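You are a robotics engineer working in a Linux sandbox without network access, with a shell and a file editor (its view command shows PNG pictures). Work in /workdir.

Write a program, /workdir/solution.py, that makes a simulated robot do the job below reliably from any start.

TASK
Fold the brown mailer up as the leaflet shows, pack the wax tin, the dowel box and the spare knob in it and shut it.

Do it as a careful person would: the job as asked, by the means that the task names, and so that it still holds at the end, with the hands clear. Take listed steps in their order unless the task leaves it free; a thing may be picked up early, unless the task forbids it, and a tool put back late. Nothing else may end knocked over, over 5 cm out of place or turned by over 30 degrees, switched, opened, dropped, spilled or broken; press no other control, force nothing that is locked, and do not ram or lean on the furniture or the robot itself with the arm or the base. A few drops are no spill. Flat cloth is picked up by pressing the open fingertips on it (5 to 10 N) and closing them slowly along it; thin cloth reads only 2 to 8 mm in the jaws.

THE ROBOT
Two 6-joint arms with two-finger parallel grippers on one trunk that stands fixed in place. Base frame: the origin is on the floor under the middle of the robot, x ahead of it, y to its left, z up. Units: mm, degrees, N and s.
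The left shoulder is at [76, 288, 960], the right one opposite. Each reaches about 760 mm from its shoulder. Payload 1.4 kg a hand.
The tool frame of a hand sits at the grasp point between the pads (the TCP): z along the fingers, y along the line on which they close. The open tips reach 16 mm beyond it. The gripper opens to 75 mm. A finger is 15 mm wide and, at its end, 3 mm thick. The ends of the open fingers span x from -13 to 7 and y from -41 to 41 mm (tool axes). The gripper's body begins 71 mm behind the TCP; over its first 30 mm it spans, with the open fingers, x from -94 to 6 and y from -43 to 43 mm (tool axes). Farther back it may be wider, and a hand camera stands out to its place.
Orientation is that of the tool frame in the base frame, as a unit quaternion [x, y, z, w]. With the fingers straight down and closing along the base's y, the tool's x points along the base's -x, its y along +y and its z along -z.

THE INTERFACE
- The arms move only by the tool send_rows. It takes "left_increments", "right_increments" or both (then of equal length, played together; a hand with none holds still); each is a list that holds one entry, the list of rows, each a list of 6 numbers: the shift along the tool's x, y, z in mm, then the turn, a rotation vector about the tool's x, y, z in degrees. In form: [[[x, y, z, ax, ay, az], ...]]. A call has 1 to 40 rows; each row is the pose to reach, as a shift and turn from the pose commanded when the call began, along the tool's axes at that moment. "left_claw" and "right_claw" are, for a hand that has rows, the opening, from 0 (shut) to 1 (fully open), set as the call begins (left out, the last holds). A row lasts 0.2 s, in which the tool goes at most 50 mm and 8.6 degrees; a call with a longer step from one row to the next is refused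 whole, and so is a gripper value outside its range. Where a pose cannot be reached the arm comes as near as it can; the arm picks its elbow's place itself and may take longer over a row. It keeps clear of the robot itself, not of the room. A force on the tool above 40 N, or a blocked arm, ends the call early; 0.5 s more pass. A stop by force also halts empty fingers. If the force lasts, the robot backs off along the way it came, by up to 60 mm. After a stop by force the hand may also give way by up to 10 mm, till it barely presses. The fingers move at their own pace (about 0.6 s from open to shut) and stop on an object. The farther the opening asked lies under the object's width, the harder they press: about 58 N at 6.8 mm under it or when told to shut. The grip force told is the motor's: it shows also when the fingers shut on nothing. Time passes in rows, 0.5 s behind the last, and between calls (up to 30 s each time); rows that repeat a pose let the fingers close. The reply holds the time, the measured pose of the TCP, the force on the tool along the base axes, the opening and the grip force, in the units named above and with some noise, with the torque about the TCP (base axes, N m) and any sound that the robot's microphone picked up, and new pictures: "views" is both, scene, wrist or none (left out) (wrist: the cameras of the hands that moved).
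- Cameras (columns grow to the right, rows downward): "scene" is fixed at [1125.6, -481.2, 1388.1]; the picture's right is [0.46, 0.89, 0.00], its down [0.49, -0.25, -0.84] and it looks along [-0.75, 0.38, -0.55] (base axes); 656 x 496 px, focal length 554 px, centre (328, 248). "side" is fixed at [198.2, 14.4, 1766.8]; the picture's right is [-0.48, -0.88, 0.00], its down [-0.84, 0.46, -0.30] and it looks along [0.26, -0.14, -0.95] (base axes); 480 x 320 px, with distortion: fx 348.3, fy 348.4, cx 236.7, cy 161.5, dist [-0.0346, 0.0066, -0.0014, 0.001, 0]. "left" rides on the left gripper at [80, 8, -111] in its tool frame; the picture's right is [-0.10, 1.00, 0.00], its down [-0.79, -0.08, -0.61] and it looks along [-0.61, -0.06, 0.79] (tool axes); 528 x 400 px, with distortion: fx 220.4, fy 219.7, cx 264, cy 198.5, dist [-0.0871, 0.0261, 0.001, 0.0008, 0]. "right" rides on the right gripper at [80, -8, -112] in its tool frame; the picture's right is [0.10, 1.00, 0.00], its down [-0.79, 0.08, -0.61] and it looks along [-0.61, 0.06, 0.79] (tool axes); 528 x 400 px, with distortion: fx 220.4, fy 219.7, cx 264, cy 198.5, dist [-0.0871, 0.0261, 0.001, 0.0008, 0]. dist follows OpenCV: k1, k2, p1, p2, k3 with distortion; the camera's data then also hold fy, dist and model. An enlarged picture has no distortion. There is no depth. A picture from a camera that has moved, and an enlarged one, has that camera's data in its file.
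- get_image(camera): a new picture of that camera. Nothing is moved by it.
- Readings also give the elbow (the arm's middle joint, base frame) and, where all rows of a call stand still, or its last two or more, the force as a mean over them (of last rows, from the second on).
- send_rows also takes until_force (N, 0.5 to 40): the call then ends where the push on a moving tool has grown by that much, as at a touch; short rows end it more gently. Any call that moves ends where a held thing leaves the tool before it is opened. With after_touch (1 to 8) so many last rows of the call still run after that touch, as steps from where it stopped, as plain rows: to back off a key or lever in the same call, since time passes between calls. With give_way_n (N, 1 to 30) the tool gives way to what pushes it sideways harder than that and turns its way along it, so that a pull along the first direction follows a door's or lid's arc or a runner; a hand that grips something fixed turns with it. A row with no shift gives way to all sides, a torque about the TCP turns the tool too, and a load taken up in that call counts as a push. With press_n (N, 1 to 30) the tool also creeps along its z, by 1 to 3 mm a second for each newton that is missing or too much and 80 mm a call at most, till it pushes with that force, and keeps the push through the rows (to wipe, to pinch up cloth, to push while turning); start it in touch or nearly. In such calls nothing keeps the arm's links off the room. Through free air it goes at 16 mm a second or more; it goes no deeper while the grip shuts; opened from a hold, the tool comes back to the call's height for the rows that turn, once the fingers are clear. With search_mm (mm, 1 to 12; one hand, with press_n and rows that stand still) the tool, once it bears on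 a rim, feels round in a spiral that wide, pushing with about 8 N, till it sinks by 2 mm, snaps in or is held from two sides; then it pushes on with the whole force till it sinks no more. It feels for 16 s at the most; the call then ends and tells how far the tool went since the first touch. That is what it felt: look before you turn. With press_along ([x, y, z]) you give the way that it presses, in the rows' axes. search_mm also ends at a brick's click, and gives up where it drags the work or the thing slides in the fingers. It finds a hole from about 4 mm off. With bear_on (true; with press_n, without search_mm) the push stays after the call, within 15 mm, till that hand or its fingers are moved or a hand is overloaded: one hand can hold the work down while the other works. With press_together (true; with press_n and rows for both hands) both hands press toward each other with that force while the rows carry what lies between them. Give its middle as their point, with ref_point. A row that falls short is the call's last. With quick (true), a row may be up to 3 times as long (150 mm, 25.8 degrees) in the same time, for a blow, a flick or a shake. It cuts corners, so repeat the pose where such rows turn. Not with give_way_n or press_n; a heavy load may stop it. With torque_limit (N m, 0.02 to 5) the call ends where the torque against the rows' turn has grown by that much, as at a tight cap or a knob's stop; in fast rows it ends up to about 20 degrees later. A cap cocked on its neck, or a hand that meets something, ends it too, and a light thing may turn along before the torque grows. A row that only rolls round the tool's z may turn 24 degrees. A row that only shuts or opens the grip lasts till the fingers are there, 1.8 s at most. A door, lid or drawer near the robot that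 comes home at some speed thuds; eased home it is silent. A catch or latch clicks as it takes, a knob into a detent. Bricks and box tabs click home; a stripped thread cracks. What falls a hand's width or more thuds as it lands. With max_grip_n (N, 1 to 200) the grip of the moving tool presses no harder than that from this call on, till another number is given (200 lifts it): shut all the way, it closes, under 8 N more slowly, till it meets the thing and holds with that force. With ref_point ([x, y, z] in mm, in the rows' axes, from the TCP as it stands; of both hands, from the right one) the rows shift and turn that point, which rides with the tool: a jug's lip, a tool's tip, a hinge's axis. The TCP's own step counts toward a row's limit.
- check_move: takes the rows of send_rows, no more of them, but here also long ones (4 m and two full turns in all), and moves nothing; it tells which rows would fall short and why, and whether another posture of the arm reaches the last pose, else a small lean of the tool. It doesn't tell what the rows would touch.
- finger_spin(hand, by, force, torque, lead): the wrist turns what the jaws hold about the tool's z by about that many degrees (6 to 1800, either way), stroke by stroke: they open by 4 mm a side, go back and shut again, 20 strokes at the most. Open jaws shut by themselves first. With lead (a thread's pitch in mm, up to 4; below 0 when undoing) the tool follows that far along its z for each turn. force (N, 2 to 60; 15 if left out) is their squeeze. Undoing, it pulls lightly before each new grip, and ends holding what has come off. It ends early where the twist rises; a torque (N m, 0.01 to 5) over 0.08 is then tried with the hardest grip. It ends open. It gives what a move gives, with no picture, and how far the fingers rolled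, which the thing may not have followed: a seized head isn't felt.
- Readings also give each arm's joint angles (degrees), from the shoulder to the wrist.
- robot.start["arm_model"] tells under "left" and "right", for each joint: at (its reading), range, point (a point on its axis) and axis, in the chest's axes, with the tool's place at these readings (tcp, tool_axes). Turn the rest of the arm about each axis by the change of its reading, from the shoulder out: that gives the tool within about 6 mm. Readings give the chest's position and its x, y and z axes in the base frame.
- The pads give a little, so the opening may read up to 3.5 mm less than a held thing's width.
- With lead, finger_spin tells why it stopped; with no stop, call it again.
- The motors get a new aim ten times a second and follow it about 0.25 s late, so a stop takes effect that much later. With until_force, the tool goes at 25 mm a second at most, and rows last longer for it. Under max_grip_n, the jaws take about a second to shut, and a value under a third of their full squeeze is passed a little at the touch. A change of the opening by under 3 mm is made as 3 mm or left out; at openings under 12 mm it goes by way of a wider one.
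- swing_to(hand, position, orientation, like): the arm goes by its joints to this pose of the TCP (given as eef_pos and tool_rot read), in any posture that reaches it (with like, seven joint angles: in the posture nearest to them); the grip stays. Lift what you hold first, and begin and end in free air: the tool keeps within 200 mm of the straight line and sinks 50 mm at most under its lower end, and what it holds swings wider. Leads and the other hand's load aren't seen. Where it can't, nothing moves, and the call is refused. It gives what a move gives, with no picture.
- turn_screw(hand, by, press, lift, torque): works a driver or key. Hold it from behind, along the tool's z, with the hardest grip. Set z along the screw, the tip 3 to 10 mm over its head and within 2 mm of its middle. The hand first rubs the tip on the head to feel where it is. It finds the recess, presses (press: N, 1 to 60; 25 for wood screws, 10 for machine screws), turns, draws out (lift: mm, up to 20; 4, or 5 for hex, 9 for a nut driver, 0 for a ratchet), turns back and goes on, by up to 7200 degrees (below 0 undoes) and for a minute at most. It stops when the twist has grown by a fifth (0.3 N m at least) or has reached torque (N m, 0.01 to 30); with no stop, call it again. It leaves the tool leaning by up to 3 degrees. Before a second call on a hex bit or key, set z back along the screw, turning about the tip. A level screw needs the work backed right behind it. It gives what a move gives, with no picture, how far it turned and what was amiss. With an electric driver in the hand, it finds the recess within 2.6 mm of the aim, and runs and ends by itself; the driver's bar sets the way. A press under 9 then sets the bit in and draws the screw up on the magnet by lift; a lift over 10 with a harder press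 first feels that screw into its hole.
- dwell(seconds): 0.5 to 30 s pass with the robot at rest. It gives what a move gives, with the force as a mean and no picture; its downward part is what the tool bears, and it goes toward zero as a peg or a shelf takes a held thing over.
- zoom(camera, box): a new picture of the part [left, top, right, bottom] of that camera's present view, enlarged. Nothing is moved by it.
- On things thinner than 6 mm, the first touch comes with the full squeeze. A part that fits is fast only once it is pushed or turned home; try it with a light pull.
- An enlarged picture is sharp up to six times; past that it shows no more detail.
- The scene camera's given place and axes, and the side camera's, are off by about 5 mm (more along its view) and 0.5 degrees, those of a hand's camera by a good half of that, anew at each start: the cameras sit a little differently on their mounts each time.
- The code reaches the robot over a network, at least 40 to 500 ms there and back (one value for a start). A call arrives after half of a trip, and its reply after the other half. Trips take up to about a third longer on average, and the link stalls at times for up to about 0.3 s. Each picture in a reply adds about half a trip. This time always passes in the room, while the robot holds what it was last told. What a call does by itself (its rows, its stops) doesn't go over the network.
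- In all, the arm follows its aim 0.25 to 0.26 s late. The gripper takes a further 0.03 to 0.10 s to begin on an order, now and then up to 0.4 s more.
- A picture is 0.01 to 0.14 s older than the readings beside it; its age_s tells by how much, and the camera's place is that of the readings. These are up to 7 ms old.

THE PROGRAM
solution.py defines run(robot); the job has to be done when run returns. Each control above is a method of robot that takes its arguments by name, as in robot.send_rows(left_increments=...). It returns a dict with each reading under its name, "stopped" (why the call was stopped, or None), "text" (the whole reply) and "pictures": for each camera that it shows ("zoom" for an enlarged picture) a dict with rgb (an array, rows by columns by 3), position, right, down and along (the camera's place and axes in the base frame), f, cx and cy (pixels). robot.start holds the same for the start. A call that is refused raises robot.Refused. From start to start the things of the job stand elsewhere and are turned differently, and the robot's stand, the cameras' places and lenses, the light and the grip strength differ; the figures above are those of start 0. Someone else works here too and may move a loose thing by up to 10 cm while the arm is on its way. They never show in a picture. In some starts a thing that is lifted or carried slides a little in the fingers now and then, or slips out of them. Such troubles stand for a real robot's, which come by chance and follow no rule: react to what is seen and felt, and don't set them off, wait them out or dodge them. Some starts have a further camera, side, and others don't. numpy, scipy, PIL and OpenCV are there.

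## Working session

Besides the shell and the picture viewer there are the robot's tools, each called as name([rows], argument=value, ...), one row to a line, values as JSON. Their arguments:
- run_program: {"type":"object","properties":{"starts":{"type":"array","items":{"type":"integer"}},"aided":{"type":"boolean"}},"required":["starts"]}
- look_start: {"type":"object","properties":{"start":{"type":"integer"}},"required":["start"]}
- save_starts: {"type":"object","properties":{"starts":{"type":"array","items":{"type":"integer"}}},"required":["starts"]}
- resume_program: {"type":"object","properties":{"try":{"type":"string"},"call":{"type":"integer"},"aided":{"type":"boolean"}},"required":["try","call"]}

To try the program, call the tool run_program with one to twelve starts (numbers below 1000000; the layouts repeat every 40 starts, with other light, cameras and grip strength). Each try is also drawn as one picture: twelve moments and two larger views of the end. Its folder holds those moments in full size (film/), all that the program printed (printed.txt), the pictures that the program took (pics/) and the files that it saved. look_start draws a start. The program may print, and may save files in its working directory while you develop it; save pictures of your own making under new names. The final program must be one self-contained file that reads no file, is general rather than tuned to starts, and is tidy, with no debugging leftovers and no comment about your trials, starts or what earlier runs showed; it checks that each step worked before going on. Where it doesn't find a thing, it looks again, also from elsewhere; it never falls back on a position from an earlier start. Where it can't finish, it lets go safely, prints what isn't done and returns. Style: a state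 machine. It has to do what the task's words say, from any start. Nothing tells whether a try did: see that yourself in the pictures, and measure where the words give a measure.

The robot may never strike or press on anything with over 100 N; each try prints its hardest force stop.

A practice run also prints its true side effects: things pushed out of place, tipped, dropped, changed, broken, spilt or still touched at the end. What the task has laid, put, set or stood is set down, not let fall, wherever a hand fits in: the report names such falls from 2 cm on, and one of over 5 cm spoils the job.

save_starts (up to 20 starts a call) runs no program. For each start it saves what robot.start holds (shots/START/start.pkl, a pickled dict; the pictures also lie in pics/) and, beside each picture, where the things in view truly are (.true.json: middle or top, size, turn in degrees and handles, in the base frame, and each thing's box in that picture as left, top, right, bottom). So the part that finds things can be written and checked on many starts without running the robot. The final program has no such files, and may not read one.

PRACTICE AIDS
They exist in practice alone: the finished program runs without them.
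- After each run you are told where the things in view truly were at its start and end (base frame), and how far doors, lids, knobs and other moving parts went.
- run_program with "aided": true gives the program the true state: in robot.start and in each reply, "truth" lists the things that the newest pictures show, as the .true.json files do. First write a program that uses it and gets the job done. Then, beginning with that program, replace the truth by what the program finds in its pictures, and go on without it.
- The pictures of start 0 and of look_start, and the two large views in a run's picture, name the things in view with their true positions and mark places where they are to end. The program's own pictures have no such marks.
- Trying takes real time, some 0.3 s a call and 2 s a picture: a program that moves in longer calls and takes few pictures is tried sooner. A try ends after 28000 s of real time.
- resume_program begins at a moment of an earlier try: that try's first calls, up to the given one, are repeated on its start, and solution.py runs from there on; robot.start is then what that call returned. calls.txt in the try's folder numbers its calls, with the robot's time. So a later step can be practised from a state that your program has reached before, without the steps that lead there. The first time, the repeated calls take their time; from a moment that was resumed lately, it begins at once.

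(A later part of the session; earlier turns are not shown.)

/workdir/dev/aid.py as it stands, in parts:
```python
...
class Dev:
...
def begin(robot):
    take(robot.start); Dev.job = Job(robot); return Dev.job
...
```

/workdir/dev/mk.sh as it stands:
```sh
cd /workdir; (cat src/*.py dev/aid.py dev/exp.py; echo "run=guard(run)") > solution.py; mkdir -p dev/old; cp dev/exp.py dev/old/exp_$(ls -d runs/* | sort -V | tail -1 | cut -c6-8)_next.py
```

View /tmp/v.png

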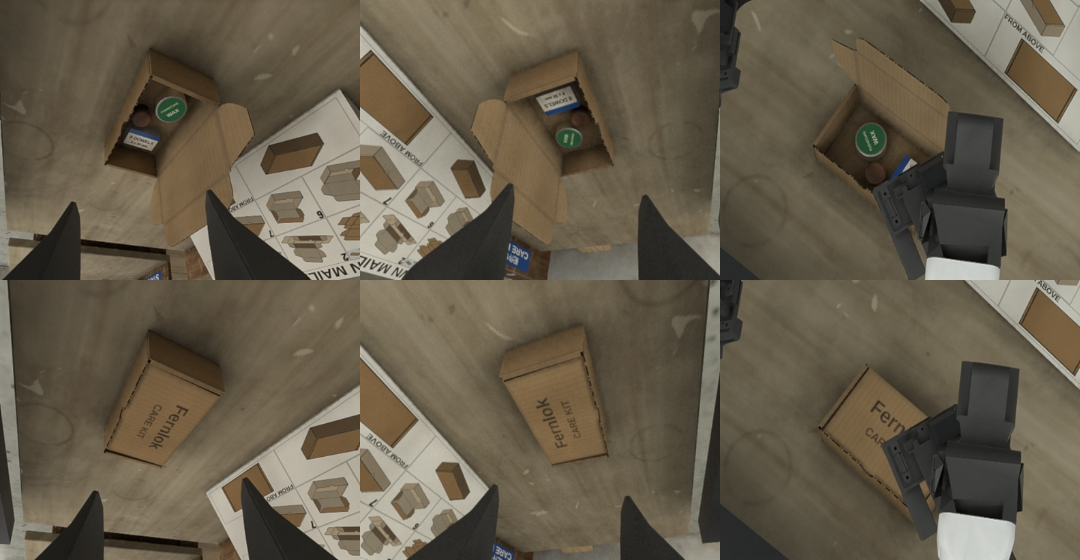

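run_program(starts=[107,108,109,110,111,112,113,114])

```text
start 107: the program ran to its end; ended at 817 s after 410 calls; force stops 0; side effects: none; picture: runs/097_start107/film.png
truly, at the start (base frame, mm): brown mailer middle [268.0, -76.0, 741.0], turned -114.0 degrees; wax tin middle [256.0, 288.0, 750.0], turned 151.0 degrees; brown mailer inside top [272.0, -77.0, 742.0], turned -114.0 degrees; dowel box middle [382.0, -449.0, 750.0], turned 106.0 degrees; spare knob middle [493.0, -315.0, 751.0], turned -56.0 degrees; brown mailer left outer wall middle [318.0, 37.0, 741.0], turned to -0.0 degrees (shut 90.0, open 0.0); brown mailer front wall middle [193.0, -43.0, 741.0], turned to 0.0 degrees (shut 90.0, open 0.0); brown mailer left front ear middle [241.0, 65.0, 741.0], turned to -0.0 degrees (shut 90.0, open 0.0); brown mailer left wall top middle [330.0, 64.0, 741.0], turned to 0.0 degrees (shut 90.0, open 0.0); brown mailer right back ear middle [296.0, -217.0, 741.0], turned to 0.0 degrees (shut 90.0, open 0.0); brown mailer right inner wall middle [196.0, -242.0, 741.0], turned to 0.0 degrees (shut 90.0, open 0.0); brown mailer back wall middle [345.0, -109.0, 741.0], turned to -0.0 degrees (shut 90.0, open 0.0); brown mailer left back ear middle [390.0, -1.0, 741.0], turned to 0.0 degrees (shut 90.0, open 0.0); brown mailer left inner wall middle [341.0, 90.0, 741.0], turned to 0.0 degrees (shut 90.0, open 0.0); brown mailer right wall top middle [207.0, -215.0, 741.0], turned to 0.0 degrees (shut 90.0, open 0.0); brown mailer right lid wing middle [378.0, -241.0, 741.0], turned to 0.0 degrees (shut 90.0, open 0.0)
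truly, at the end (base frame, mm): brown mailer middle [440.0, 117.0, 741.0], turned 95.0 degrees; wax tin middle [382.0, 446.0, 750.0], turned 151.0 degrees; brown mailer inside top [436.0, 116.0, 742.0], turned 95.0 degrees; dowel box middle [382.0, -449.0, 750.0], turned 106.0 degrees; spare knob middle [506.0, -430.0, 751.0], turned -55.0 degrees; brown mailer right lid wing middle [265.0, 210.0, 741.0], turned to 0.0 degrees (shut 90.0, open 0.0); brown mailer right back ear middle [349.0, 227.0, 741.0], turned to 0.0 degrees (shut 90.0, open 0.0); brown mailer lid middle [276.0, 103.0, 741.0], turned to 0.1 degrees (shut 90.0, open 0.0); brown mailer back wall middle [357.0, 110.0, 741.0], turned to -0.2 degrees (shut 90.0, open 0.0); brown mailer tuck flap middle [197.0, 97.0, 741.0], turned to 0.0 degrees (shut 90.0, open 0.0); brown mailer left lid wing middle [282.0, -4.0, 741.0], turned to 0.0 degrees (shut 90.0, open 0.0); brown mailer right outer wall middle [430.0, 239.0, 741.0], turned to 0.0 degrees (shut 90.0, open 0.0); brown mailer left back ear middle [368.0, -8.0, 741.0], turned to 0.2 degrees (shut 90.0, open 0.0); brown mailer right wall top middle [428.0, 268.0, 741.0], turned to -0.1 degrees (shut 90.0, open 0.0); brown mailer left inner wall middle [455.0, -64.0, 741.0], turned to 0.1 degrees (shut 90.0, open 0.0); brown mailer right inner wall middle [425.0, 297.0, 741.0], turned to 0.1 degrees (shut 90.0, open 0.0)
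truly, parts that move: brown mailer left outer wall turns from 90 (shut) to 0 (open) degrees: -0 at the start, -0.1 to 0.4 on the way, 0 at the end; brown mailer front wall turns from 90 (shut) to 0 (open) degrees: 0 at the start, 0 to 30.9 on the way, 8.6 at the end; brown mailer left front ear turns from 90 (shut) to 0 (open) degrees: -0 at the start, -0 to -0 on the way, 0 at the end; brown mailer left wall top turns from 90 (shut) to 0 (open) degrees: 0 at the start, -0.2 to 0 on the way, -0.1 at the end; brown mailer right back ear turns from 90 (shut) to 0 (open) degrees: 0 at the start, 0 to 0 on the way, 0 at the end; brown mailer right inner wall turns from 90 (shut) to 0 (open) degrees: 0 at the start, 0 to 0.1 on the way, 0.1 at the end; brown mailer back wall turns from 90 (shut) to 0 (open) degrees: -0 at the start, -0.3 to -0 on the way, -0.2 at the end; brown mailer left back ear turns from 90 (shut) to 0 (open) degrees: 0 at the start, 0 to 0.2 on the way, 0.2 at the end
In "raise_front": a hand cannot reach [542. 150. 801.].
In "raise_front": a hand cannot reach [543. 150. 801.].
In "raise_front": a hand cannot reach [539. 145. 818.].
In "raise_front": a hand cannot reach [540. 146. 794.].
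In "raise_front": a hand cannot reach [542. 146. 794.].
In "raise_front": a hand cannot reach [547. 145. 818.].
In "raise_front": a hand cannot reach [547. 146. 818.].
In "raise_front": a hand cannot reach [549. 146. 818.].
In "raise_front": a hand cannot reach [538. 147. 801.].
In "raise_front": a hand cannot reach [541. 147. 801.].
In "raise_front": a hand cannot reach [543. 147. 801.].
Could not lift the front wall. Not done: folding the mailer, packing the spare knob, packing the wax tin, packing the dowel box, shutting the lid.

start 108: the program ran to its end; ended at 1040 s after 530 calls; force stops 0; side effects: none; picture: runs/097_start108/film.png
truly, at the start (base frame, mm): brown mailer middle [345.0, 179.0, 741.0], turned 169.0 degrees; wax tin middle [463.0, 374.0, 750.0], turned -39.0 degrees; brown mailer inside top [344.0, 175.0, 742.0], turned 169.0 degrees; dowel box middle [436.0, -363.0, 750.0], turned -3.0 degrees; spare knob middle [352.0, -144.0, 751.0], turned -81.0 degrees; brown mailer right outer wall middle [224.0, 203.0, 741.0], turned to -0.0 degrees (shut 90.0, open 0.0); brown mailer right wall top middle [195.0, 209.0, 741.0], turned to -0.0 degrees (shut 90.0, open 0.0); brown mailer right back ear middle [214.0, 122.0, 741.0], turned to 0.0 degrees (shut 90.0, open 0.0); brown mailer back wall middle [329.0, 98.0, 741.0], turned to -0.0 degrees (shut 90.0, open 0.0); brown mailer right front ear middle [245.0, 282.0, 741.0], turned to -0.0 degrees (shut 90.0, open 0.0); brown mailer front wall middle [361.0, 260.0, 741.0], turned to 0.0 degrees (shut 90.0, open 0.0); brown mailer right inner wall middle [167.0, 214.0, 741.0], turned to -0.0 degrees (shut 90.0, open 0.0); brown mailer right lid wing middle [207.0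, 36.0, 741.0], turned to 0.0 degrees (shut 90.0, open 0.0); brown mailer lid middle [313.0, 17.0, 741.0], turned to -0.0 degrees (shut 90.0, open 0.0); brown mailer left outer wall middle [466.0, 155.0, 741.0], turned to -0.0 degrees (shut 90.0, open 0.0); brown mailer left back ear middle [445.0, 77.0, 741.0], turned to 0.0 degrees (shut 90.0, open 0.0)
truly, at the end (base frame, mm): brown mailer middle [375.0, -5.0, 741.0], turned -97.0 degrees; wax tin middle [392.0, 29.0, 752.0], turned -16.0 degrees; brown mailer inside top [379.0, -6.0, 742.0], turned -97.0 degrees; dowel box middle [367.0, -47.0, 752.0], turned -7.0 degrees; spare knob middle [353.0, -1.0, 753.0], turned -133.0 degrees; brown mailer right wall top middle [365.0, -98.0, 795.0], turned to 88.4 degrees (shut 90.0, open 0.0); brown mailer left wall top middle [386.0, 88.0, 795.0], turned to 88.6 degrees (shut 90.0, open 0.0); brown mailer right front ear middle [333.0, -95.0, 767.0], turned to 89.5 degrees (shut 90.0, open 0.0); brown mailer right lid wing middle [365.0, -88.0, 773.0], turned to 102.5 degrees (shut 90.0, open 0.0); brown mailer right outer wall middle [364.0, -101.0, 768.0], turned to 89.5 degrees (shut 90.0, open 0.0); brown mailer right inner wall middle [365.0, -96.0, 769.0], turned to 90.8 degrees (shut 90.0, open 0.0); brown mailer right back ear middle [395.0, -102.0, 766.0], turned to 89.5 degrees (shut 90.0, open 0.0); brown mailer left front ear middle [355.0, 91.0, 767.0], turned to 89.5 degrees (shut 90.0, open 0.0); brown mailer lid middle [376.0, -5.0, 793.0], turned to 91.0 degrees (shut 90.0, open 0.0); brown mailer left lid wing middle [384.0, 78.0, 773.0], turned to 102.1 degrees (shut 90.0, open 0.0); brown mailer left outer wall middle [387.0, 90.0, 768.0], turned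 to 89.5 degrees (shut 90.0, open 0.0)
truly, parts that move: brown mailer right outer wall turns from 90 (shut) to 0 (open) degrees: -0 at the start, -2.2 to 90.5 on the way, 89.5 at the end; brown mailer right wall top turns from 90 (shut) to 0 (open) degrees: -0 at the start, -0.5 to 101.5 on the way, 88.4 at the end; brown mailer right back ear turns from 90 (shut) to 0 (open) degrees: 0 at the start, -3.2 to 151.9 on the way, 89.5 at the end; brown mailer back wall turns from 90 (shut) to 0 (open) degrees: -0 at the start, -0 to 143.4 on the way, 91.1 at the end; brown mailer right front ear turns from 90 (shut) to 0 (open) degrees: -0 at the start, -6.8 to 156.3 on the way, 89.5 at the end; brown mailer front wall turns from 90 (shut) to 0 (open) degrees: 0 at the start, -24.2 to 144 on the way, 89.3 at the end; brown mailer right inner wall turns from 90 (shut) to 0 (open) degrees: -0 at the start, -0 to 106.4 on the way, 90.8 at the end; brown mailer right lid wing turns from 90 (shut) to 0 (open) degrees: 0 at the start, -0.1 to 172 on the way, 102.5 at the end
The mailer is folded, packed and shut.

start 109: the program ran to its end; ended at 1026 s after 543 calls; force stops 0; side effects: none; picture: runs/097_start109/film.png
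truly, at the start (base frame, mm): brown mailer middle [484.0, -28.0, 741.0], turned 134.0 degrees; wax tin middle [430.0, 352.0, 750.0], turned 81.0 degrees; brown mailer inside top [481.0, -31.0, 742.0], turned 134.0 degrees; dowel box middle [512.0, -270.0, 750.0], turned 126.0 degrees; spare knob middle [684.0, -214.0, 751.0], turned -50.0 degrees; brown mailer tuck flap middle [308.0, -196.0, 741.0], turned to -0.0 degrees (shut 90.0, open 0.0); brown mailer lid middle [365.0, -142.0, 741.0], turned to -0.0 degrees (shut 90.0, open 0.0); brown mailer left lid wing middle [438.0, -221.0, 741.0], turned to 0.0 degrees (shut 90.0, open 0.0); brown mailer right lid wing middle [289.0, -66.0, 741.0], turned to 0.0 degrees (shut 90.0, open 0.0); brown mailer back wall middle [424.0, -85.0, 741.0], turned to -0.0 degrees (shut 90.0, open 0.0); brown mailer left back ear middle [507.0, -170.0, 741.0], turned to 0.0 degrees (shut 90.0, open 0.0); brown mailer right inner wall middle [359.0, 103.0, 741.0], turned to 0.0 degrees (shut 90.0, open 0.0); brown mailer right wall top middle [379.0, 82.0, 741.0], turned to 0.0 degrees (shut 90.0, open 0.0); brown mailer right back ear middle [344.0, 1.0, 741.0], turned to 0.0 degrees (shut 90.0, open 0.0); brown mailer right outer wall middle [399.0, 61.0, 741.0], turned to -0.0 degrees (shut 90.0, open 0.0); brown mailer left outer wall middle [569.0, -117.0, 741.0], turned to -0.0 degrees (shut 90.0, open 0.0)
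truly, at the end (base frame, mm): brown mailer middle [363.0, 0.0, 741.0], turned -98.0 degrees; wax tin middle [380.0, 34.0, 752.0], turned 103.0 degrees; brown mailer inside top [367.0, -1.0, 742.0], turned -98.0 degrees; dowel box middle [355.0, -42.0, 752.0], turned 169.0 degrees; spare knob middle [342.0, 6.0, 753.0], turned -90.0 degrees; brown mailer right wall top middle [349.0, -93.0, 795.0], turned to 87.8 degrees (shut 90.0, open 0.0); brown mailer left wall top middle [376.0, 93.0, 795.0], turned to 87.1 degrees (shut 90.0, open 0.0); brown mailer right lid wing middle [349.0, -82.0, 773.0], turned to 102.4 degrees (shut 90.0, open 0.0); brown mailer right front ear middle [317.0, -88.0, 767.0], turned to 89.5 degrees (shut 90.0, open 0.0); brown mailer right outer wall middle [349.0, -95.0, 768.0], turned to 89.5 degrees (shut 90.0, open 0.0); brown mailer right inner wall middle [349.0, -90.0, 769.0], turned to 91.8 degrees (shut 90.0, open 0.0); brown mailer right back ear middle [380.0, -97.0, 766.0], turned to 89.5 degrees (shut 90.0, open 0.0); brown mailer left front ear middle [345.0, 97.0, 767.0], turned to 89.5 degrees (shut 90.0, open 0.0); brown mailer lid middle [362.0, 0.0, 793.0], turned to 90.8 degrees (shut 90.0, open 0.0); brown mailer left lid wing middle [374.0, 84.0, 773.0], turned to 98.9 degrees (shut 90.0, open 0.0); brown mailer left outer wall middle [377.0, 95.0, 768.0], turned to 89.5 degrees (shut 90.0, open 0.0)
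truly, parts that move: brown mailer tuck flap turns from 90 (shut) to 0 (open) degrees: -0 at the start, -3.4 to 114.5 on the way, 88.8 at the end; brown mailer lid turns from 90 (shut) to 0 (open) degrees: -0 at the start, -34.6 to 90.8 on the way, 90.8 at the end; brown mailer left lid wing turns from 90 (shut) to 0 (open) degrees: 0 at the start, 0 to 166.5 on the way, 98.9 at the end; brown mailer right lid wing turns from 90 (shut) to 0 (open) degrees: 0 at the start, -0.2 to 172 on the way, 102.4 at the end; brown mailer back wall turns from 90 (shut) to 0 (open) degrees: -0 at the start, -0.1 to 143.1 on the way, 91.4 at the end; brown mailer left back ear turns from 90 (shut) to 0 (open) degrees: 0 at the start, 0 to 149.8 on the way, 89.5 at the end; brown mailer right inner wall turns from 90 (shut) to 0 (open) degrees: 0 at the start, 0 to 107.9 on the way, 91.8 at the end; brown mailer right wall top turns from 90 (shut) to 0 (open) degrees: 0 at the start, -0.4 to 103.2 on the way, 87.8 at the end
The mailer is folded, packed and shut.

start 110: the program ran to its end; ended at 1156 s after 663 calls; force stops 0; side effects: none; picture: runs/097_start110/film.png
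truly, at the start (base frame, mm): brown mailer middle [456.0, 119.0, 741.0], turned -145.0 degrees; wax tin middle [549.0, 402.0, 750.0], turned -121.0 degrees; brown mailer inside top [459.0, 116.0, 742.0], turned -145.0 degrees; dowel box middle [673.0, -289.0, 750.0], turned 166.0 degrees; spare knob middle [479.0, -194.0, 751.0], turned -40.0 degrees; brown mailer right front ear middle [313.0, 117.0, 741.0], turned to -0.0 degrees (shut 90.0, open 0.0); brown mailer right outer wall middle [356.0, 48.0, 741.0], turned to -0.0 degrees (shut 90.0, open 0.0); brown mailer right wall top middle [332.0, 31.0, 741.0], turned to -0.0 degrees (shut 90.0, open 0.0); brown mailer front wall middle [408.0, 187.0, 741.0], turned to 0.0 degrees (shut 90.0, open 0.0); brown mailer right inner wall middle [309.0, 14.0, 741.0], turned to -0.0 degrees (shut 90.0, open 0.0); brown mailer right back ear middle [407.0, -16.0, 741.0], turned to 0.0 degrees (shut 90.0, open 0.0); brown mailer back wall middle [505.0, 51.0, 741.0], turned to -0.0 degrees (shut 90.0, open 0.0); brown mailer left front ear middle [505.0, 254.0, 741.0], turned to -0.0 degrees (shut 90.0, open 0.0); brown mailer left outer wall middle [557.0, 190.0, 741.0], turned to -0.0 degrees (shut 90.0, open 0.0); brown mailer right lid wing middle [465.0, -79.0, 741.0], turned to 0.0 degrees (shut 90.0, open 0.0); brown mailer left wall top middle [580.0, 207.0, 741.0], turned to 0.0 degrees (shut 90.0, open 0.0)
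truly, at the end (base frame, mm): brown mailer middle [370.0, -4.0, 741.0], turned -99.0 degrees; wax tin middle [388.0, 32.0, 752.0], turned -102.0 degrees; brown mailer inside top [374.0, -5.0, 742.0], turned -99.0 degrees; dowel box middle [357.0, -47.0, 752.0], turned 171.0 degrees; spare knob middle [346.0, 0.0, 753.0], turned -79.0 degrees; brown mailer right wall top middle [355.0, -97.0, 795.0], turned to 89.7 degrees (shut 90.0, open 0.0); brown mailer left wall top middle [384.0, 88.0, 795.0], turned to 89.4 degrees (shut 90.0, open 0.0); brown mailer right lid wing middle [355.0, -87.0, 773.0], turned to 99.5 degrees (shut 90.0, open 0.0); brown mailer right front ear middle [324.0, -92.0, 767.0], turned to 89.5 degrees (shut 90.0, open 0.0); brown mailer right outer wall middle [355.0, -99.0, 768.0], turned to 89.5 degrees (shut 90.0, open 0.0); brown mailer right inner wall middle [356.0, -94.0, 769.0], turned to 89.5 degrees (shut 90.0, open 0.0); brown mailer right back ear middle [386.0, -101.0, 766.0], turned to 89.5 degrees (shut 90.0, open 0.0); brown mailer left front ear middle [353.0, 93.0, 767.0], turned to 89.5 degrees (shut 90.0, open 0.0); brown mailer lid middle [370.0, -4.0, 793.0], turned to 90.8 degrees (shut 90.0, open 0.0); brown mailer left lid wing middle [382.0, 80.0, 773.0], turned to 97.7 degrees (shut 90.0, open 0.0); brown mailer left outer wall middle [385.0, 91.0, 768.0], turned to 89.5 degrees (shut 90.0, open 0.0)
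truly, parts that move: brown mailer right front ear turns from 90 (shut) to 0 (open) degrees: -0 at the start, -9.9 to 155.2 on the way, 89.5 at the end; brown mailer right outer wall turns from 90 (shut) to 0 (open) degrees: -0 at the start, -2.1 to 90.5 on the way, 89.5 at the end; brown mailer right wall top turns from 90 (shut) to 0 (open) degrees: -0 at the start, -0.5 to 100.9 on the way, 89.7 at the end; brown mailer front wall turns from 90 (shut) to 0 (open) degrees: 0 at the start, -24.5 to 145.6 on the way, 89.1 at the end; brown mailer right inner wall turns from 90 (shut) to 0 (open) degrees: -0 at the start, -0 to 107.9 on the way, 89.5 at the end; brown mailer right back ear turns from 90 (shut) to 0 (open) degrees: 0 at the start, -3.9 to 153.5 on the way, 89.5 at the end; brown mailer back wall turns from 90 (shut) to 0 (open) degrees: -0 at the start, -0.5 to 143.4 on the way, 91.4 at the end; brown mailer left front ear turns from 90 (shut) to 0 (open) degrees: -0 at the start, -9.9 to 153.5 on the way, 89.5 at the end
The mailer is folded, packed and shut.

start 111: the program ran to its end; ended at 977 s after 550 calls; force stops 0; side effects: none; picture: runs/097_start111/film.png
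truly, at the start (base frame, mm): brown mailer middle [347.0, -88.0, 741.0], turned 117.0 degrees; wax tin middle [340.0, 275.0, 750.0], turned 5.0 degrees; brown mailer inside top [344.0, -90.0, 742.0], turned 117.0 degrees; dowel box middle [328.0, -488.0, 750.0], turned 179.0 degrees; spare knob middle [541.0, -189.0, 751.0], turned 141.0 degrees; brown mailer right outer wall middle [292.0, 21.0, 741.0], turned to 0.0 degrees (shut 90.0, open 0.0); brown mailer right wall top middle [278.0, 48.0, 741.0], turned to 0.0 degrees (shut 90.0, open 0.0); brown mailer right back ear middle [221.0, -20.0, 741.0], turned to 0.0 degrees (shut 90.0, open 0.0); brown mailer right inner wall middle [265.0, 73.0, 741.0], turned to 0.0 degrees (shut 90.0, open 0.0); brown mailer right front ear middle [366.0, 54.0, 741.0], turned to -0.0 degrees (shut 90.0, open 0.0); brown mailer back wall middle [273.0, -126.0, 741.0], turned to -0.0 degrees (shut 90.0, open 0.0); brown mailer right lid wing middle [150.0, -68.0, 741.0], turned to 0.0 degrees (shut 90.0, open 0.0); brown mailer front wall middle [421.0, -51.0, 741.0], turned to 0.0 degrees (shut 90.0, open 0.0); brown mailer lid middle [200.0, -163.0, 741.0], turned to -0.0 degrees (shut 90.0, open 0.0); brown mailer left lid wing middle [247.0, -260.0, 741.0], turned to 0.0 degrees (shut 90.0, open 0.0); brown mailer left back ear middle [328.0, -230.0, 741.0], turned to 0.0 degrees (shut 90.0, open 0.0)
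truly, at the end (base frame, mm): brown mailer middle [369.0, 2.0, 741.0], turned -98.0 degrees; wax tin middle [386.0, 38.0, 752.0], turned 26.0 degrees; brown mailer inside top [373.0, 2.0, 742.0], turned -98.0 degrees; dowel box middle [361.0, -42.0, 752.0], turned 172.0 degrees; spare knob middle [346.0, 7.0, 753.0], turned 97.0 degrees; brown mailer right wall top middle [355.0, -91.0, 795.0], turned to 87.9 degrees (shut 90.0, open 0.0); brown mailer right front ear middle [324.0, -86.0, 767.0], turned to 89.5 degrees (shut 90.0, open 0.0); brown mailer right lid wing middle [355.0, -80.0, 773.0], turned to 102.2 degrees (shut 90.0, open 0.0); brown mailer left wall top middle [382.0, 95.0, 795.0], turned to 87.7 degrees (shut 90.0, open 0.0); brown mailer right outer wall middle [355.0, -93.0, 768.0], turned to 89.5 degrees (shut 90.0, open 0.0); brown mailer right inner wall middle [356.0, -88.0, 769.0], turned to 91.3 degrees (shut 90.0, open 0.0); brown mailer right back ear middle [386.0, -95.0, 766.0], turned to 89.5 degrees (shut 90.0, open 0.0); brown mailer left front ear middle [350.0, 99.0, 767.0], turned to 89.5 degrees (shut 90.0, open 0.0); brown mailer lid middle [368.0, 2.0, 793.0], turned to 90.8 degrees (shut 90.0, open 0.0); brown mailer left lid wing middle [379.0, 86.0, 773.0], turned to 98.4 degrees (shut 90.0, open 0.0); brown mailer left outer wall middle [382.0, 97.0, 768.0], turned to 89.5 degrees (shut 90.0, open 0.0)
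truly, parts that move: brown mailer right outer wall turns from 90 (shut) to 0 (open) degrees: 0 at the start, -2.3 to 90.5 on the way, 89.5 at the end; brown mailer right wall top turns from 90 (shut) to 0 (open) degrees: 0 at the start, -0.3 to 100.7 on the way, 87.9 at the end; brown mailer right back ear turns from 90 (shut) to 0 (open) degrees: 0 at the start, -2.7 to 155.1 on the way, 89.5 at the end; brown mailer right inner wall turns from 90 (shut) to 0 (open) degrees: 0 at the start, -0.1 to 104.2 on the way, 91.3 at the end; brown mailer right front ear turns from 90 (shut) to 0 (open) degrees: -0 at the start, -7 to 153.6 on the way, 89.5 at the end; brown mailer back wall turns from 90 (shut) to 0 (open) degrees: -0 at the start, -0 to 143 on the way, 91.4 at the end; brown mailer right lid wing turns from 90 (shut) to 0 (open) degrees: 0 at the start, 0 to 171.8 on the way, 102.2 at the end; brown mailer front wall turns from 90 (shut) to 0 (open) degrees: 0 at the start, -23.4 to 144.1 on the way, 89.1 at the end
The mailer is folded, packed and shut.

start 112: the program ran to its end; ended at 1067 s after 611 calls; force stops 0; side effects: none; picture: runs/097_start112/film.png
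truly, at the start (base frame, mm): brown mailer middle [271.0, -126.0, 741.0], turned -53.0 degrees; wax tin middle [256.0, 196.0, 750.0], turned -147.0 degrees; brown mailer inside top [274.0, -123.0, 742.0], turned -53.0 degrees; dowel box middle [469.0, -295.0, 750.0], turned 21.0 degrees; spare knob middle [460.0, -470.0, 751.0], turned -70.0 degrees; brown mailer left back ear middle [265.0, 18.0, 741.0], turned to 0.0 degrees (shut 90.0, open 0.0); brown mailer left lid wing middle [339.0, 61.0, 741.0], turned to 0.0 degrees (shut 90.0, open 0.0); brown mailer left outer wall middle [197.0, -27.0, 741.0], turned to 0.0 degrees (shut 90.0, open 0.0); brown mailer left wall top middle [179.0, -4.0, 741.0], turned to 0.0 degrees (shut 90.0, open 0.0); brown mailer right front ear middle [276.0, -269.0, 741.0], turned to -0.0 degrees (shut 90.0, open 0.0); brown mailer back wall middle [337.0, -76.0, 741.0], turned to -0.0 degrees (shut 90.0, open 0.0); brown mailer left inner wall middle [162.0, 19.0, 741.0], turned to 0.0 degrees (shut 90.0, open 0.0); brown mailer right outer wall middle [345.0, -224.0, 741.0], turned to 0.0 degrees (shut 90.0, open 0.0); brown mailer right wall top middle [362.0, -247.0, 741.0], turned to 0.0 degrees (shut 90.0, open 0.0); brown mailer lid middle [402.0, -26.0, 741.0], turned to -0.0 degrees (shut 90.0, open 0.0); brown mailer right inner wall middle [380.0, -270.0, 741.0], turned to 0.0 degrees (shut 90.0, open 0.0)
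truly, at the end (base frame, mm): brown mailer middle [368.0, 0.0, 741.0], turned -98.0 degrees; wax tin middle [381.0, 32.0, 752.0], turned -67.0 degrees; brown mailer inside top [372.0, 0.0, 742.0], turned -98.0 degrees; dowel box middle [363.0, -45.0, 752.0], turned -9.0 degrees; spare knob middle [346.0, 3.0, 753.0], turned -108.0 degrees; brown mailer right wall top middle [354.0, -93.0, 795.0], turned to 88.4 degrees (shut 90.0, open 0.0); brown mailer left wall top middle [382.0, 93.0, 795.0], turned to 95.0 degrees (shut 90.0, open 0.0); brown mailer right lid wing middle [354.0, -82.0, 773.0], turned to 100.8 degrees (shut 90.0, open 0.0); brown mailer right front ear middle [323.0, -88.0, 767.0], turned to 89.5 degrees (shut 90.0, open 0.0); brown mailer right outer wall middle [354.0, -95.0, 768.0], turned to 89.5 degrees (shut 90.0, open 0.0); brown mailer right inner wall middle [355.0, -90.0, 769.0], turned to 91.7 degrees (shut 90.0, open 0.0); brown mailer right back ear middle [385.0, -97.0, 766.0], turned to 89.5 degrees (shut 90.0, open 0.0); brown mailer left lid wing middle [379.0, 83.0, 773.0], turned to 100.8 degrees (shut 90.0, open 0.0); brown mailer lid middle [368.0, 0.0, 793.0], turned to 90.8 degrees (shut 90.0, open 0.0); brown mailer left outer wall middle [382.0, 95.0, 768.0], turned to 89.5 degrees (shut 90.0, open 0.0); brown mailer left inner wall middle [381.0, 90.0, 768.0], turned to 84.2 degrees (shut 90.0, open 0.0)
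truly, parts that move: brown mailer left back ear turns from 90 (shut) to 0 (open) degrees: 0 at the start, 0 to 151.4 on the way, 89.5 at the end; brown mailer left lid wing turns from 90 (shut) to 0 (open) degrees: 0 at the start, -0.3 to 169.6 on the way, 100.8 at the end; brown mailer left outer wall turns from 90 (shut) to 0 (open) degrees: 0 at the start, 0 to 90.5 on the way, 89.5 at the end; brown mailer left wall top turns from 90 (shut) to 0 (open) degrees: 0 at the start, -0.1 to 100.9 on the way, 95 at the end; brown mailer right front ear turns from 90 (shut) to 0 (open) degrees: -0 at the start, -14.2 to 153 on the way, 89.5 at the end; brown mailer back wall turns from 90 (shut) to 0 (open) degrees: -0 at the start, -0.1 to 142.8 on the way, 91.4 at the end; brown mailer left inner wall turns from 90 (shut) to 0 (open) degrees: 0 at the start, 0 to 108.1 on the way, 84.2 at the end; brown mailer right outer wall turns from 90 (shut) to 0 (open) degrees: 0 at the start, -2.2 to 90.5 on the way, 89.5 at the end
The mailer is folded, packed and shut.

start 113: the program ran to its end; ended at 981 s after 551 calls; force stops 0; side effects: none; picture: runs/097_start113/film.png
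truly, at the start (base frame, mm): brown mailer middle [393.0, 123.0, 741.0], turned -100.0 degrees; wax tin middle [510.0, 503.0, 750.0], turned -15.0 degrees; brown mailer inside top [397.0, 122.0, 742.0], turned -100.0 degrees; dowel box middle [420.0, -148.0, 750.0], turned 130.0 degrees; spare knob middle [419.0, -314.0, 751.0], turned -176.0 degrees; brown mailer left front ear middle [333.0, 253.0, 741.0], turned to -0.0 degrees (shut 90.0, open 0.0); brown mailer front wall middle [312.0, 137.0, 741.0], turned to 0.0 degrees (shut 90.0, open 0.0); brown mailer left outer wall middle [414.0, 244.0, 741.0], turned to -0.0 degrees (shut 90.0, open 0.0); brown mailer left wall top middle [420.0, 273.0, 741.0], turned to 0.0 degrees (shut 90.0, open 0.0); brown mailer left inner wall middle [425.0, 301.0, 741.0], turned to 0.0 degrees (shut 90.0, open 0.0); brown mailer left back ear middle [494.0, 225.0, 741.0], turned to 0.0 degrees (shut 90.0, open 0.0); brown mailer back wall middle [475.0, 109.0, 741.0], turned to -0.0 degrees (shut 90.0, open 0.0); brown mailer right inner wall middle [362.0, -55.0, 741.0], turned to 0.0 degrees (shut 90.0, open 0.0); brown mailer right front ear middle [292.0, 21.0, 741.0], turned to -0.0 degrees (shut 90.0, open 0.0); brown mailer right wall top middle [367.0, -27.0, 741.0], turned to 0.0 degrees (shut 90.0, open 0.0); brown mailer right outer wall middle [372.0, 2.0, 741.0], turned to -0.0 degrees (shut 90.0, open 0.0)
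truly, at the end (base frame, mm): brown mailer middle [385.0, 4.0, 741.0], turned -98.0 degrees; wax tin middle [404.0, 39.0, 752.0], turned 6.0 degrees; brown mailer inside top [389.0, 4.0, 742.0], turned -98.0 degrees; dowel box middle [370.0, -37.0, 752.0], turned 172.0 degrees; spare knob middle [358.0, 11.0, 753.0], turned 145.0 degrees; brown mailer right wall top middle [372.0, -89.0, 795.0], turned to 87.9 degrees (shut 90.0, open 0.0); brown mailer left wall top middle [398.0, 97.0, 795.0], turned to 87.6 degrees (shut 90.0, open 0.0); brown mailer right front ear middle [341.0, -84.0, 767.0], turned to 89.5 degrees (shut 90.0, open 0.0); brown mailer right lid wing middle [372.0, -78.0, 773.0], turned to 102.4 degrees (shut 90.0, open 0.0); brown mailer right outer wall middle [372.0, -91.0, 768.0], turned to 89.5 degrees (shut 90.0, open 0.0); brown mailer right inner wall middle [373.0, -86.0, 769.0], turned to 91.3 degrees (shut 90.0, open 0.0); brown mailer right back ear middle [403.0, -93.0, 766.0], turned to 89.5 degrees (shut 90.0, open 0.0); brown mailer left front ear middle [366.0, 101.0, 767.0], turned to 89.5 degrees (shut 90.0, open 0.0); brown mailer lid middle [385.0, 4.0, 793.0], turned to 90.7 degrees (shut 90.0, open 0.0); brown mailer left lid wing middle [395.0, 87.0, 773.0], turned to 100.6 degrees (shut 90.0, open 0.0); brown mailer left outer wall middle [398.0, 99.0, 768.0], turned to 89.5 degrees (shut 90.0, open 0.0)
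truly, parts that move: brown mailer left front ear turns from 90 (shut) to 0 (open) degrees: -0 at the start, -18.1 to 158.8 on the way, 89.5 at the end; brown mailer front wall turns from 90 (shut) to 0 (open) degrees: 0 at the start, -24.2 to 148.7 on the way, 89 at the end; brown mailer left outer wall turns from 90 (shut) to 0 (open) degrees: -0 at the start, -0.6 to 90.5 on the way, 89.5 at the end; brown mailer left wall top turns from 90 (shut) to 0 (open) degrees: 0 at the start, -0.2 to 103.1 on the way, 87.6 at the end; brown mailer left inner wall turns from 90 (shut) to 0 (open) degrees: 0 at the start, -0.1 to 107.1 on the way, 92.4 at the end; brown mailer left back ear turns from 90 (shut) to 0 (open) degrees: 0 at the start, 0 to 152.3 on the way, 89.5 at the end; brown mailer back wall turns from 90 (shut) to 0 (open) degrees: -0 at the start, -0 to 143.2 on the way, 91.4 at the end; brown mailer right inner wall turns from 90 (shut) to 0 (open) degrees: 0 at the start, 0 to 102.5 on the way, 91.3 at the end
The mailer is folded, packed and shut.

start 114: the program ran to its end; ended at 972 s after 542 calls; force stops 0; side effects: none; picture: runs/097_start114/film.png
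truly, at the start (base frame, mm): brown mailer middle [475.0, 162.0, 741.0], turned 147.0 degrees; wax tin middle [408.0, 400.0, 750.0], turned 49.0 degrees; brown mailer inside top [473.0, 158.0, 742.0], turned 147.0 degrees; dowel box middle [334.0, -163.0, 750.0], turned 32.0 degrees; spare knob middle [563.0, -109.0, 751.0], turned -18.0 degrees; brown mailer right inner wall middle [323.0, 259.0, 741.0], turned to 0.0 degrees (shut 90.0, open 0.0); brown mailer right wall top middle [347.0, 244.0, 741.0], turned to 0.0 degrees (shut 90.0, open 0.0); brown mailer right outer wall middle [372.0, 228.0, 741.0], turned to -0.0 degrees (shut 90.0, open 0.0); brown mailer tuck flap middle [343.0, -43.0, 741.0], turned to 0.0 degrees (shut 90.0, open 0.0); brown mailer right back ear middle [332.0, 157.0, 741.0], turned to 0.0 degrees (shut 90.0, open 0.0); brown mailer right front ear middle [420.0, 294.0, 741.0], turned to -0.0 degrees (shut 90.0, open 0.0); brown mailer right lid wing middle [294.0, 79.0, 741.0], turned to 0.0 degrees (shut 90.0, open 0.0); brown mailer lid middle [386.0, 23.0, 741.0], turned to -0.0 degrees (shut 90.0, open 0.0); brown mailer back wall middle [430.0, 92.0, 741.0], turned to -0.0 degrees (shut 90.0, open 0.0); brown mailer left lid wing middle [475.0, -37.0, 741.0], turned to 0.0 degrees (shut 90.0, open 0.0); brown mailer front wall middle [520.0, 231.0, 741.0], turned to 0.0 degrees (shut 90.0, open 0.0)
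truly, at the end (base frame, mm): brown mailer middle [372.0, -2.0, 741.0], turned -98.0 degrees; wax tin middle [392.0, 32.0, 752.0], turned 72.0 degrees; brown mailer inside top [376.0, -2.0, 742.0], turned -98.0 degrees; dowel box middle [362.0, -45.0, 752.0], turned -7.0 degrees; spare knob middle [348.0, 3.0, 753.0], turned -53.0 degrees; brown mailer right wall top middle [360.0, -95.0, 795.0], turned to 89.4 degrees (shut 90.0, open 0.0); brown mailer left wall top middle [385.0, 91.0, 795.0], turned to 94.7 degrees (shut 90.0, open 0.0); brown mailer right front ear middle [328.0, -90.0, 767.0], turned to 89.5 degrees (shut 90.0, open 0.0); brown mailer right lid wing middle [360.0, -84.0, 773.0], turned to 101.4 degrees (shut 90.0, open 0.0); brown mailer right outer wall middle [359.0, -97.0, 768.0], turned to 89.5 degrees (shut 90.0, open 0.0); brown mailer right inner wall middle [360.0, -92.0, 769.0], turned to 90.7 degrees (shut 90.0, open 0.0); brown mailer left front ear middle [353.0, 95.0, 767.0], turned to 89.5 degrees (shut 90.0, open 0.0); brown mailer right back ear middle [390.0, -99.0, 766.0], turned to 89.5 degrees (shut 90.0, open 0.0); brown mailer left lid wing middle [382.0, 82.0, 773.0], turned to 100.5 degrees (shut 90.0, open 0.0); brown mailer left outer wall middle [385.0, 93.0, 768.0], turned to 89.5 degrees (shut 90.0, open 0.0); brown mailer lid middle [372.0, -2.0, 793.0], turned to 90.8 degrees (shut 90.0, open 0.0)
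truly, parts that move: brown mailer right inner wall turns from 90 (shut) to 0 (open) degrees: 0 at the start, 0 to 107.6 on the way, 90.7 at the end; brown mailer right wall top turns from 90 (shut) to 0 (open) degrees: 0 at the start, -0.4 to 100.9 on the way, 89.4 at the end; brown mailer right outer wall turns from 90 (shut) to 0 (open) degrees: -0 at the start, -2.1 to 90.5 on the way, 89.5 at the end; brown mailer tuck flap turns from 90 (shut) to 0 (open) degrees: 0 at the start, -4.9 to 114.6 on the way, 88.8 at the end; brown mailer right back ear turns from 90 (shut) to 0 (open) degrees: 0 at the start, -3.6 to 152.6 on the way, 89.5 at the end; brown mailer right front ear turns from 90 (shut) to 0 (open) degrees: -0 at the start, -12.4 to 155.4 on the way, 89.5 at the end; brown mailer right lid wing turns from 90 (shut) to 0 (open) degrees: 0 at the start, -0.3 to 170.4 on the way, 101.4 at the end; brown mailer lid turns from 90 (shut) to 0 (open) degrees: -0 at the start, -35.7 to 90.8 on the way, 90.8 at the end
The mailer is folded, packed and shut.
```

```bash
cd /workdir; cp solution.py dev/bak/solution_096.py; cat > dev/exp.py <<'E'
def run(robot):
    Dev.override = False
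    Dev.stop = 'raise_back'
    begin(robot).run()
E
sh dev/mk.sh
```

```text
(no output)
```

run_program(starts=[107], aided=true)

```text
start 107: the program ran to its end; ended at 520 s after 259 calls; force stops 1, the hardest at 40 N; side effects: none; picture: runs/098_start107/film.png
truly, at the start (base frame, mm): brown mailer middle [268.0, -76.0, 741.0], turned -114.0 degrees; wax tin middle [256.0, 288.0, 750.0], turned 151.0 degrees; brown mailer inside top [272.0, -77.0, 742.0], turned -114.0 degrees; dowel box middle [382.0, -449.0, 750.0], turned 106.0 degrees; spare knob middle [493.0, -315.0, 751.0], turned -56.0 degrees; brown mailer left outer wall middle [318.0, 37.0, 741.0], turned to -0.0 degrees (shut 90.0, open 0.0); brown mailer front wall middle [193.0, -43.0, 741.0], turned to 0.0 degrees (shut 90.0, open 0.0); brown mailer left front ear middle [241.0, 65.0, 741.0], turned to -0.0 degrees (shut 90.0, open 0.0); brown mailer left wall top middle [330.0, 64.0, 741.0], turned to 0.0 degrees (shut 90.0, open 0.0); brown mailer right back ear middle [296.0, -217.0, 741.0], turned to 0.0 degrees (shut 90.0, open 0.0); brown mailer right inner wall middle [196.0, -242.0, 741.0], turned to 0.0 degrees (shut 90.0, open 0.0); brown mailer back wall middle [345.0, -109.0, 741.0], turned to -0.0 degrees (shut 90.0, open 0.0); brown mailer left back ear middle [390.0, -1.0, 741.0], turned to 0.0 degrees (shut 90.0, open 0.0); brown mailer left inner wall middle [341.0, 90.0, 741.0], turned to 0.0 degrees (shut 90.0, open 0.0); brown mailer right wall top middle [207.0, -215.0, 741.0], turned to 0.0 degrees (shut 90.0, open 0.0); brown mailer right lid wing middle [378.0, -241.0, 741.0], turned to 0.0 degrees (shut 90.0, open 0.0)
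truly, at the end (base frame, mm): brown mailer middle [383.0, 95.0, 741.0], turned 104.0 degrees; wax tin middle [383.0, 445.0, 750.0], turned 166.0 degrees; brown mailer inside top [379.0, 94.0, 742.0], turned 104.0 degrees; dowel box middle [382.0, -449.0, 750.0], turned 106.0 degrees; spare knob middle [507.0, -429.0, 751.0], turned -56.0 degrees; brown mailer right back ear middle [276.0, 190.0, 741.0], turned to 0.1 degrees (shut 90.0, open 0.0); brown mailer right front ear middle [415.0, 224.0, 766.0], turned to -1.2 degrees (shut 90.0, open 0.0); brown mailer right outer wall middle [354.0, 214.0, 741.0], turned to 0.0 degrees (shut 90.0, open 0.0); brown mailer right wall top middle [347.0, 243.0, 741.0], turned to -0.0 degrees (shut 90.0, open 0.0); brown mailer right inner wall middle [340.0, 271.0, 741.0], turned to 0.1 degrees (shut 90.0, open 0.0); brown mailer right lid wing middle [196.0, 160.0, 741.0], turned to 0.0 degrees (shut 90.0, open 0.0); brown mailer left lid wing middle [246.0, -49.0, 741.0], turned to 0.0 degrees (shut 90.0, open 0.0); brown mailer front wall middle [443.0, 109.0, 767.0], turned to 78.7 degrees (shut 90.0, open 0.0); brown mailer back wall middle [302.0, 75.0, 741.0], turned to -0.0 degrees (shut 90.0, open 0.0); brown mailer left back ear middle [332.0, -39.0, 741.0], turned to 0.2 degrees (shut 90.0, open 0.0); brown mailer left inner wall middle [426.0, -81.0, 741.0], turned to 0.1 degrees (shut 90.0, open 0.0)
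truly, parts that move: brown mailer left outer wall turns from 90 (shut) to 0 (open) degrees: -0 at the start, -0 to 0.3 on the way, 0 at the end; brown mailer front wall turns from 90 (shut) to 0 (open) degrees: 0 at the start, -0.2 to 142.1 on the way, 78.7 at the end; brown mailer left front ear turns from 90 (shut) to 0 (open) degrees: -0 at the start, -4.8 to 0.1 on the way, -1.2 at the end; brown mailer left wall top turns from 90 (shut) to 0 (open) degrees: 0 at the start, -0.2 to 0 on the way, -0 at the end; brown mailer right back ear turns from 90 (shut) to 0 (open) degrees: 0 at the start, 0 to 0.1 on the way, 0.1 at the end; brown mailer right inner wall turns from 90 (shut) to 0 (open) degrees: 0 at the start, 0 to 0.1 on the way, 0.1 at the end; brown mailer back wall turns from 90 (shut) to 0 (open) degrees: -0 at the start, -0.1 to 0.1 on the way, -0 at the end; brown mailer left back ear turns from 90 (shut) to 0 (open) degrees: 0 at the start, 0 to 0.2 on the way, 0.2 at the end
In "align": a move was stopped (out of reach).
Could not go on (dev stop at raise_back 257). Not done: folding the mailer, packing the spare knob, packing the wax tin, packing the dowel box, shutting the lid.
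```

```bash
cd /workdir; grep -E 'cal edge|offset' runs/098_start107/log.txt; awk '/STATE align/{buf=""} {buf=buf"\n"$0} END{print buf}' runs/098_start107/log.txt | head -70 | cut -c1-150
```

```text
cal edge 132.0 Counter({'right': 20, 'left': 20, 'scene': 2, 'side': 2}) miss [1.8 2.5 4.4]
LOOK 1 n116 t222 q0.83 274,-76,-113.8 offset[ 6.3 -0.2  0.2] d[0. 0. 0.] (0s)

STATE align 183..199 t387 real402
  . 200 span_front.press_down l w75 e[-1  0 -1] F[-3  1  0] 
  . 201 span_front.press_down l w74 e[ 0  0 -2] F[-6  2 22] 
  . 202 span_front.grip l w71 e[ 0 -1 -2] F[ 2  0 24] 
  . 203 pry_front.go l w71 e[ 1  0 -2] F[-2  2 26] 
  . 204 pry_front.go l w70 e[-1 -1 -2] F[ 0  0 27] 
  . 205 pry_front.go l w69 e[-2 -1 -2] F[ 0  0 26] 
  . 206 pry_front.go l w68 e[-4 -1 -3] F[ 0  1 26] 
  . 207 pry_front.go l w46 e[-11  -2  -7] F[-1  0 22] 
  . 208 pry_front.go l w0 e[-25  -6 -20] F[ 0  0 16] 
  . 209 pry_front.shift l w75 e[ 2  1 -1] F[-1  0  0] 
  . 210 pry_front.go l w75 e[0 1 0] F[-2  2  0] 
LOOK 7 n216 t421 q0.63 418,104,104.7 d[ 0.6 -0.9 -0.6] fw~18 (1s)
STATE raise_front 199..216 t421 real443
  . 217 span_front.press_down l w75 e[1 1 1] F[0 0 1] 
  . 218 span_front.press_down l w75 e[-1 -1 -1] F[ 1  1 21] 
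  . 219 span_front.grip l w71 e[-3 -2 -2] F[ 2  0 21] 
   text 220 stopped in row 6 (left hand): the force on the tool passed its limit at 40 N (the readings are from after the stop); the commanded pose is
  . 220 push_front.go l w65 e[0 0 0] F[0 0 0] 
  . 221 push_front.shift l w75 e[ 0  1 -4] F[ 1  0 -1] 
  . 222 push_front.go l w75 e[-1  0 -3] F[-2  0  0] 
LOOK 8 n230 t448 q0.63 413,102,104.8 d[ 0.6 -1.4 -0.4] fw~18 (2s)
STATE raise_front 216..230 t448 real471
  . 231 span_front.press_down l w75 e[ 0  1 -1] F[-2  1  0] 
  . 232 span_front.press_down l w75 e[-1 -1 -1] F[ 4  0 23] 
  . 233 span_front.grip l w70 e[-2 -2 -2] F[ 0  1 21] 
  . 234 push_front.go l w60 e[-1 -1 -3] F[-1  2 20] 
  . 235 push_front.go l w50 e[ -5  -3 -11] F[ 2  4 20] 
  . 236 push_front.shift l w75 e[2 0 0] F[0 1 0] 
  . 237 push_front.go l w75 e[-1  1 -1] F[-2  0  0] 
LOOK 9 n243 t478 q0.72 393,96,104.5 d[-0.4 -0.6 -0.7] fw~29 (2s)
STATE raise_front 230..243 t478 real505
  . 244 span_front.press_down l w75 e[-1  1  0] F[-2  1  0] 
  . 245 span_front.press_down l w75 e[-1 -2 -1] F[ 3 -1 23] 
  . 246 span_front.grip l w64 e[-5 -2 -2] F[ 0  1 22] 
  . 247 push_front.go l w40 e[-10  -2  -5] F[-2  0 20] 
  . 248 push_front.go l w2 e[-15  -5 -21] F[ 4  2 11] 
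  . 249 push_front.go l w2 e[8 3 5] F[-1  1  8] 
  . 250 push_front.go l w45 e[ 0  1 -2] F[-1 -2 -1] 
  . 251 push_front.lift_off l w45 e[ 0  1 -2] F[ 0 -1  0] 
LOOK 10 n257 t512 q0.78 390,93,103.7 d[ 0.9 -1.4 -0.6] fw=79-0 (2s)
STATE raise_front 243..257 t512 real546
>> Could not go on (dev stop at raise_back 257). Not done: folding the mailer, packing the spare knob, packing the wax tin, packing the dowel box, shu
END n259 t519 real549
```

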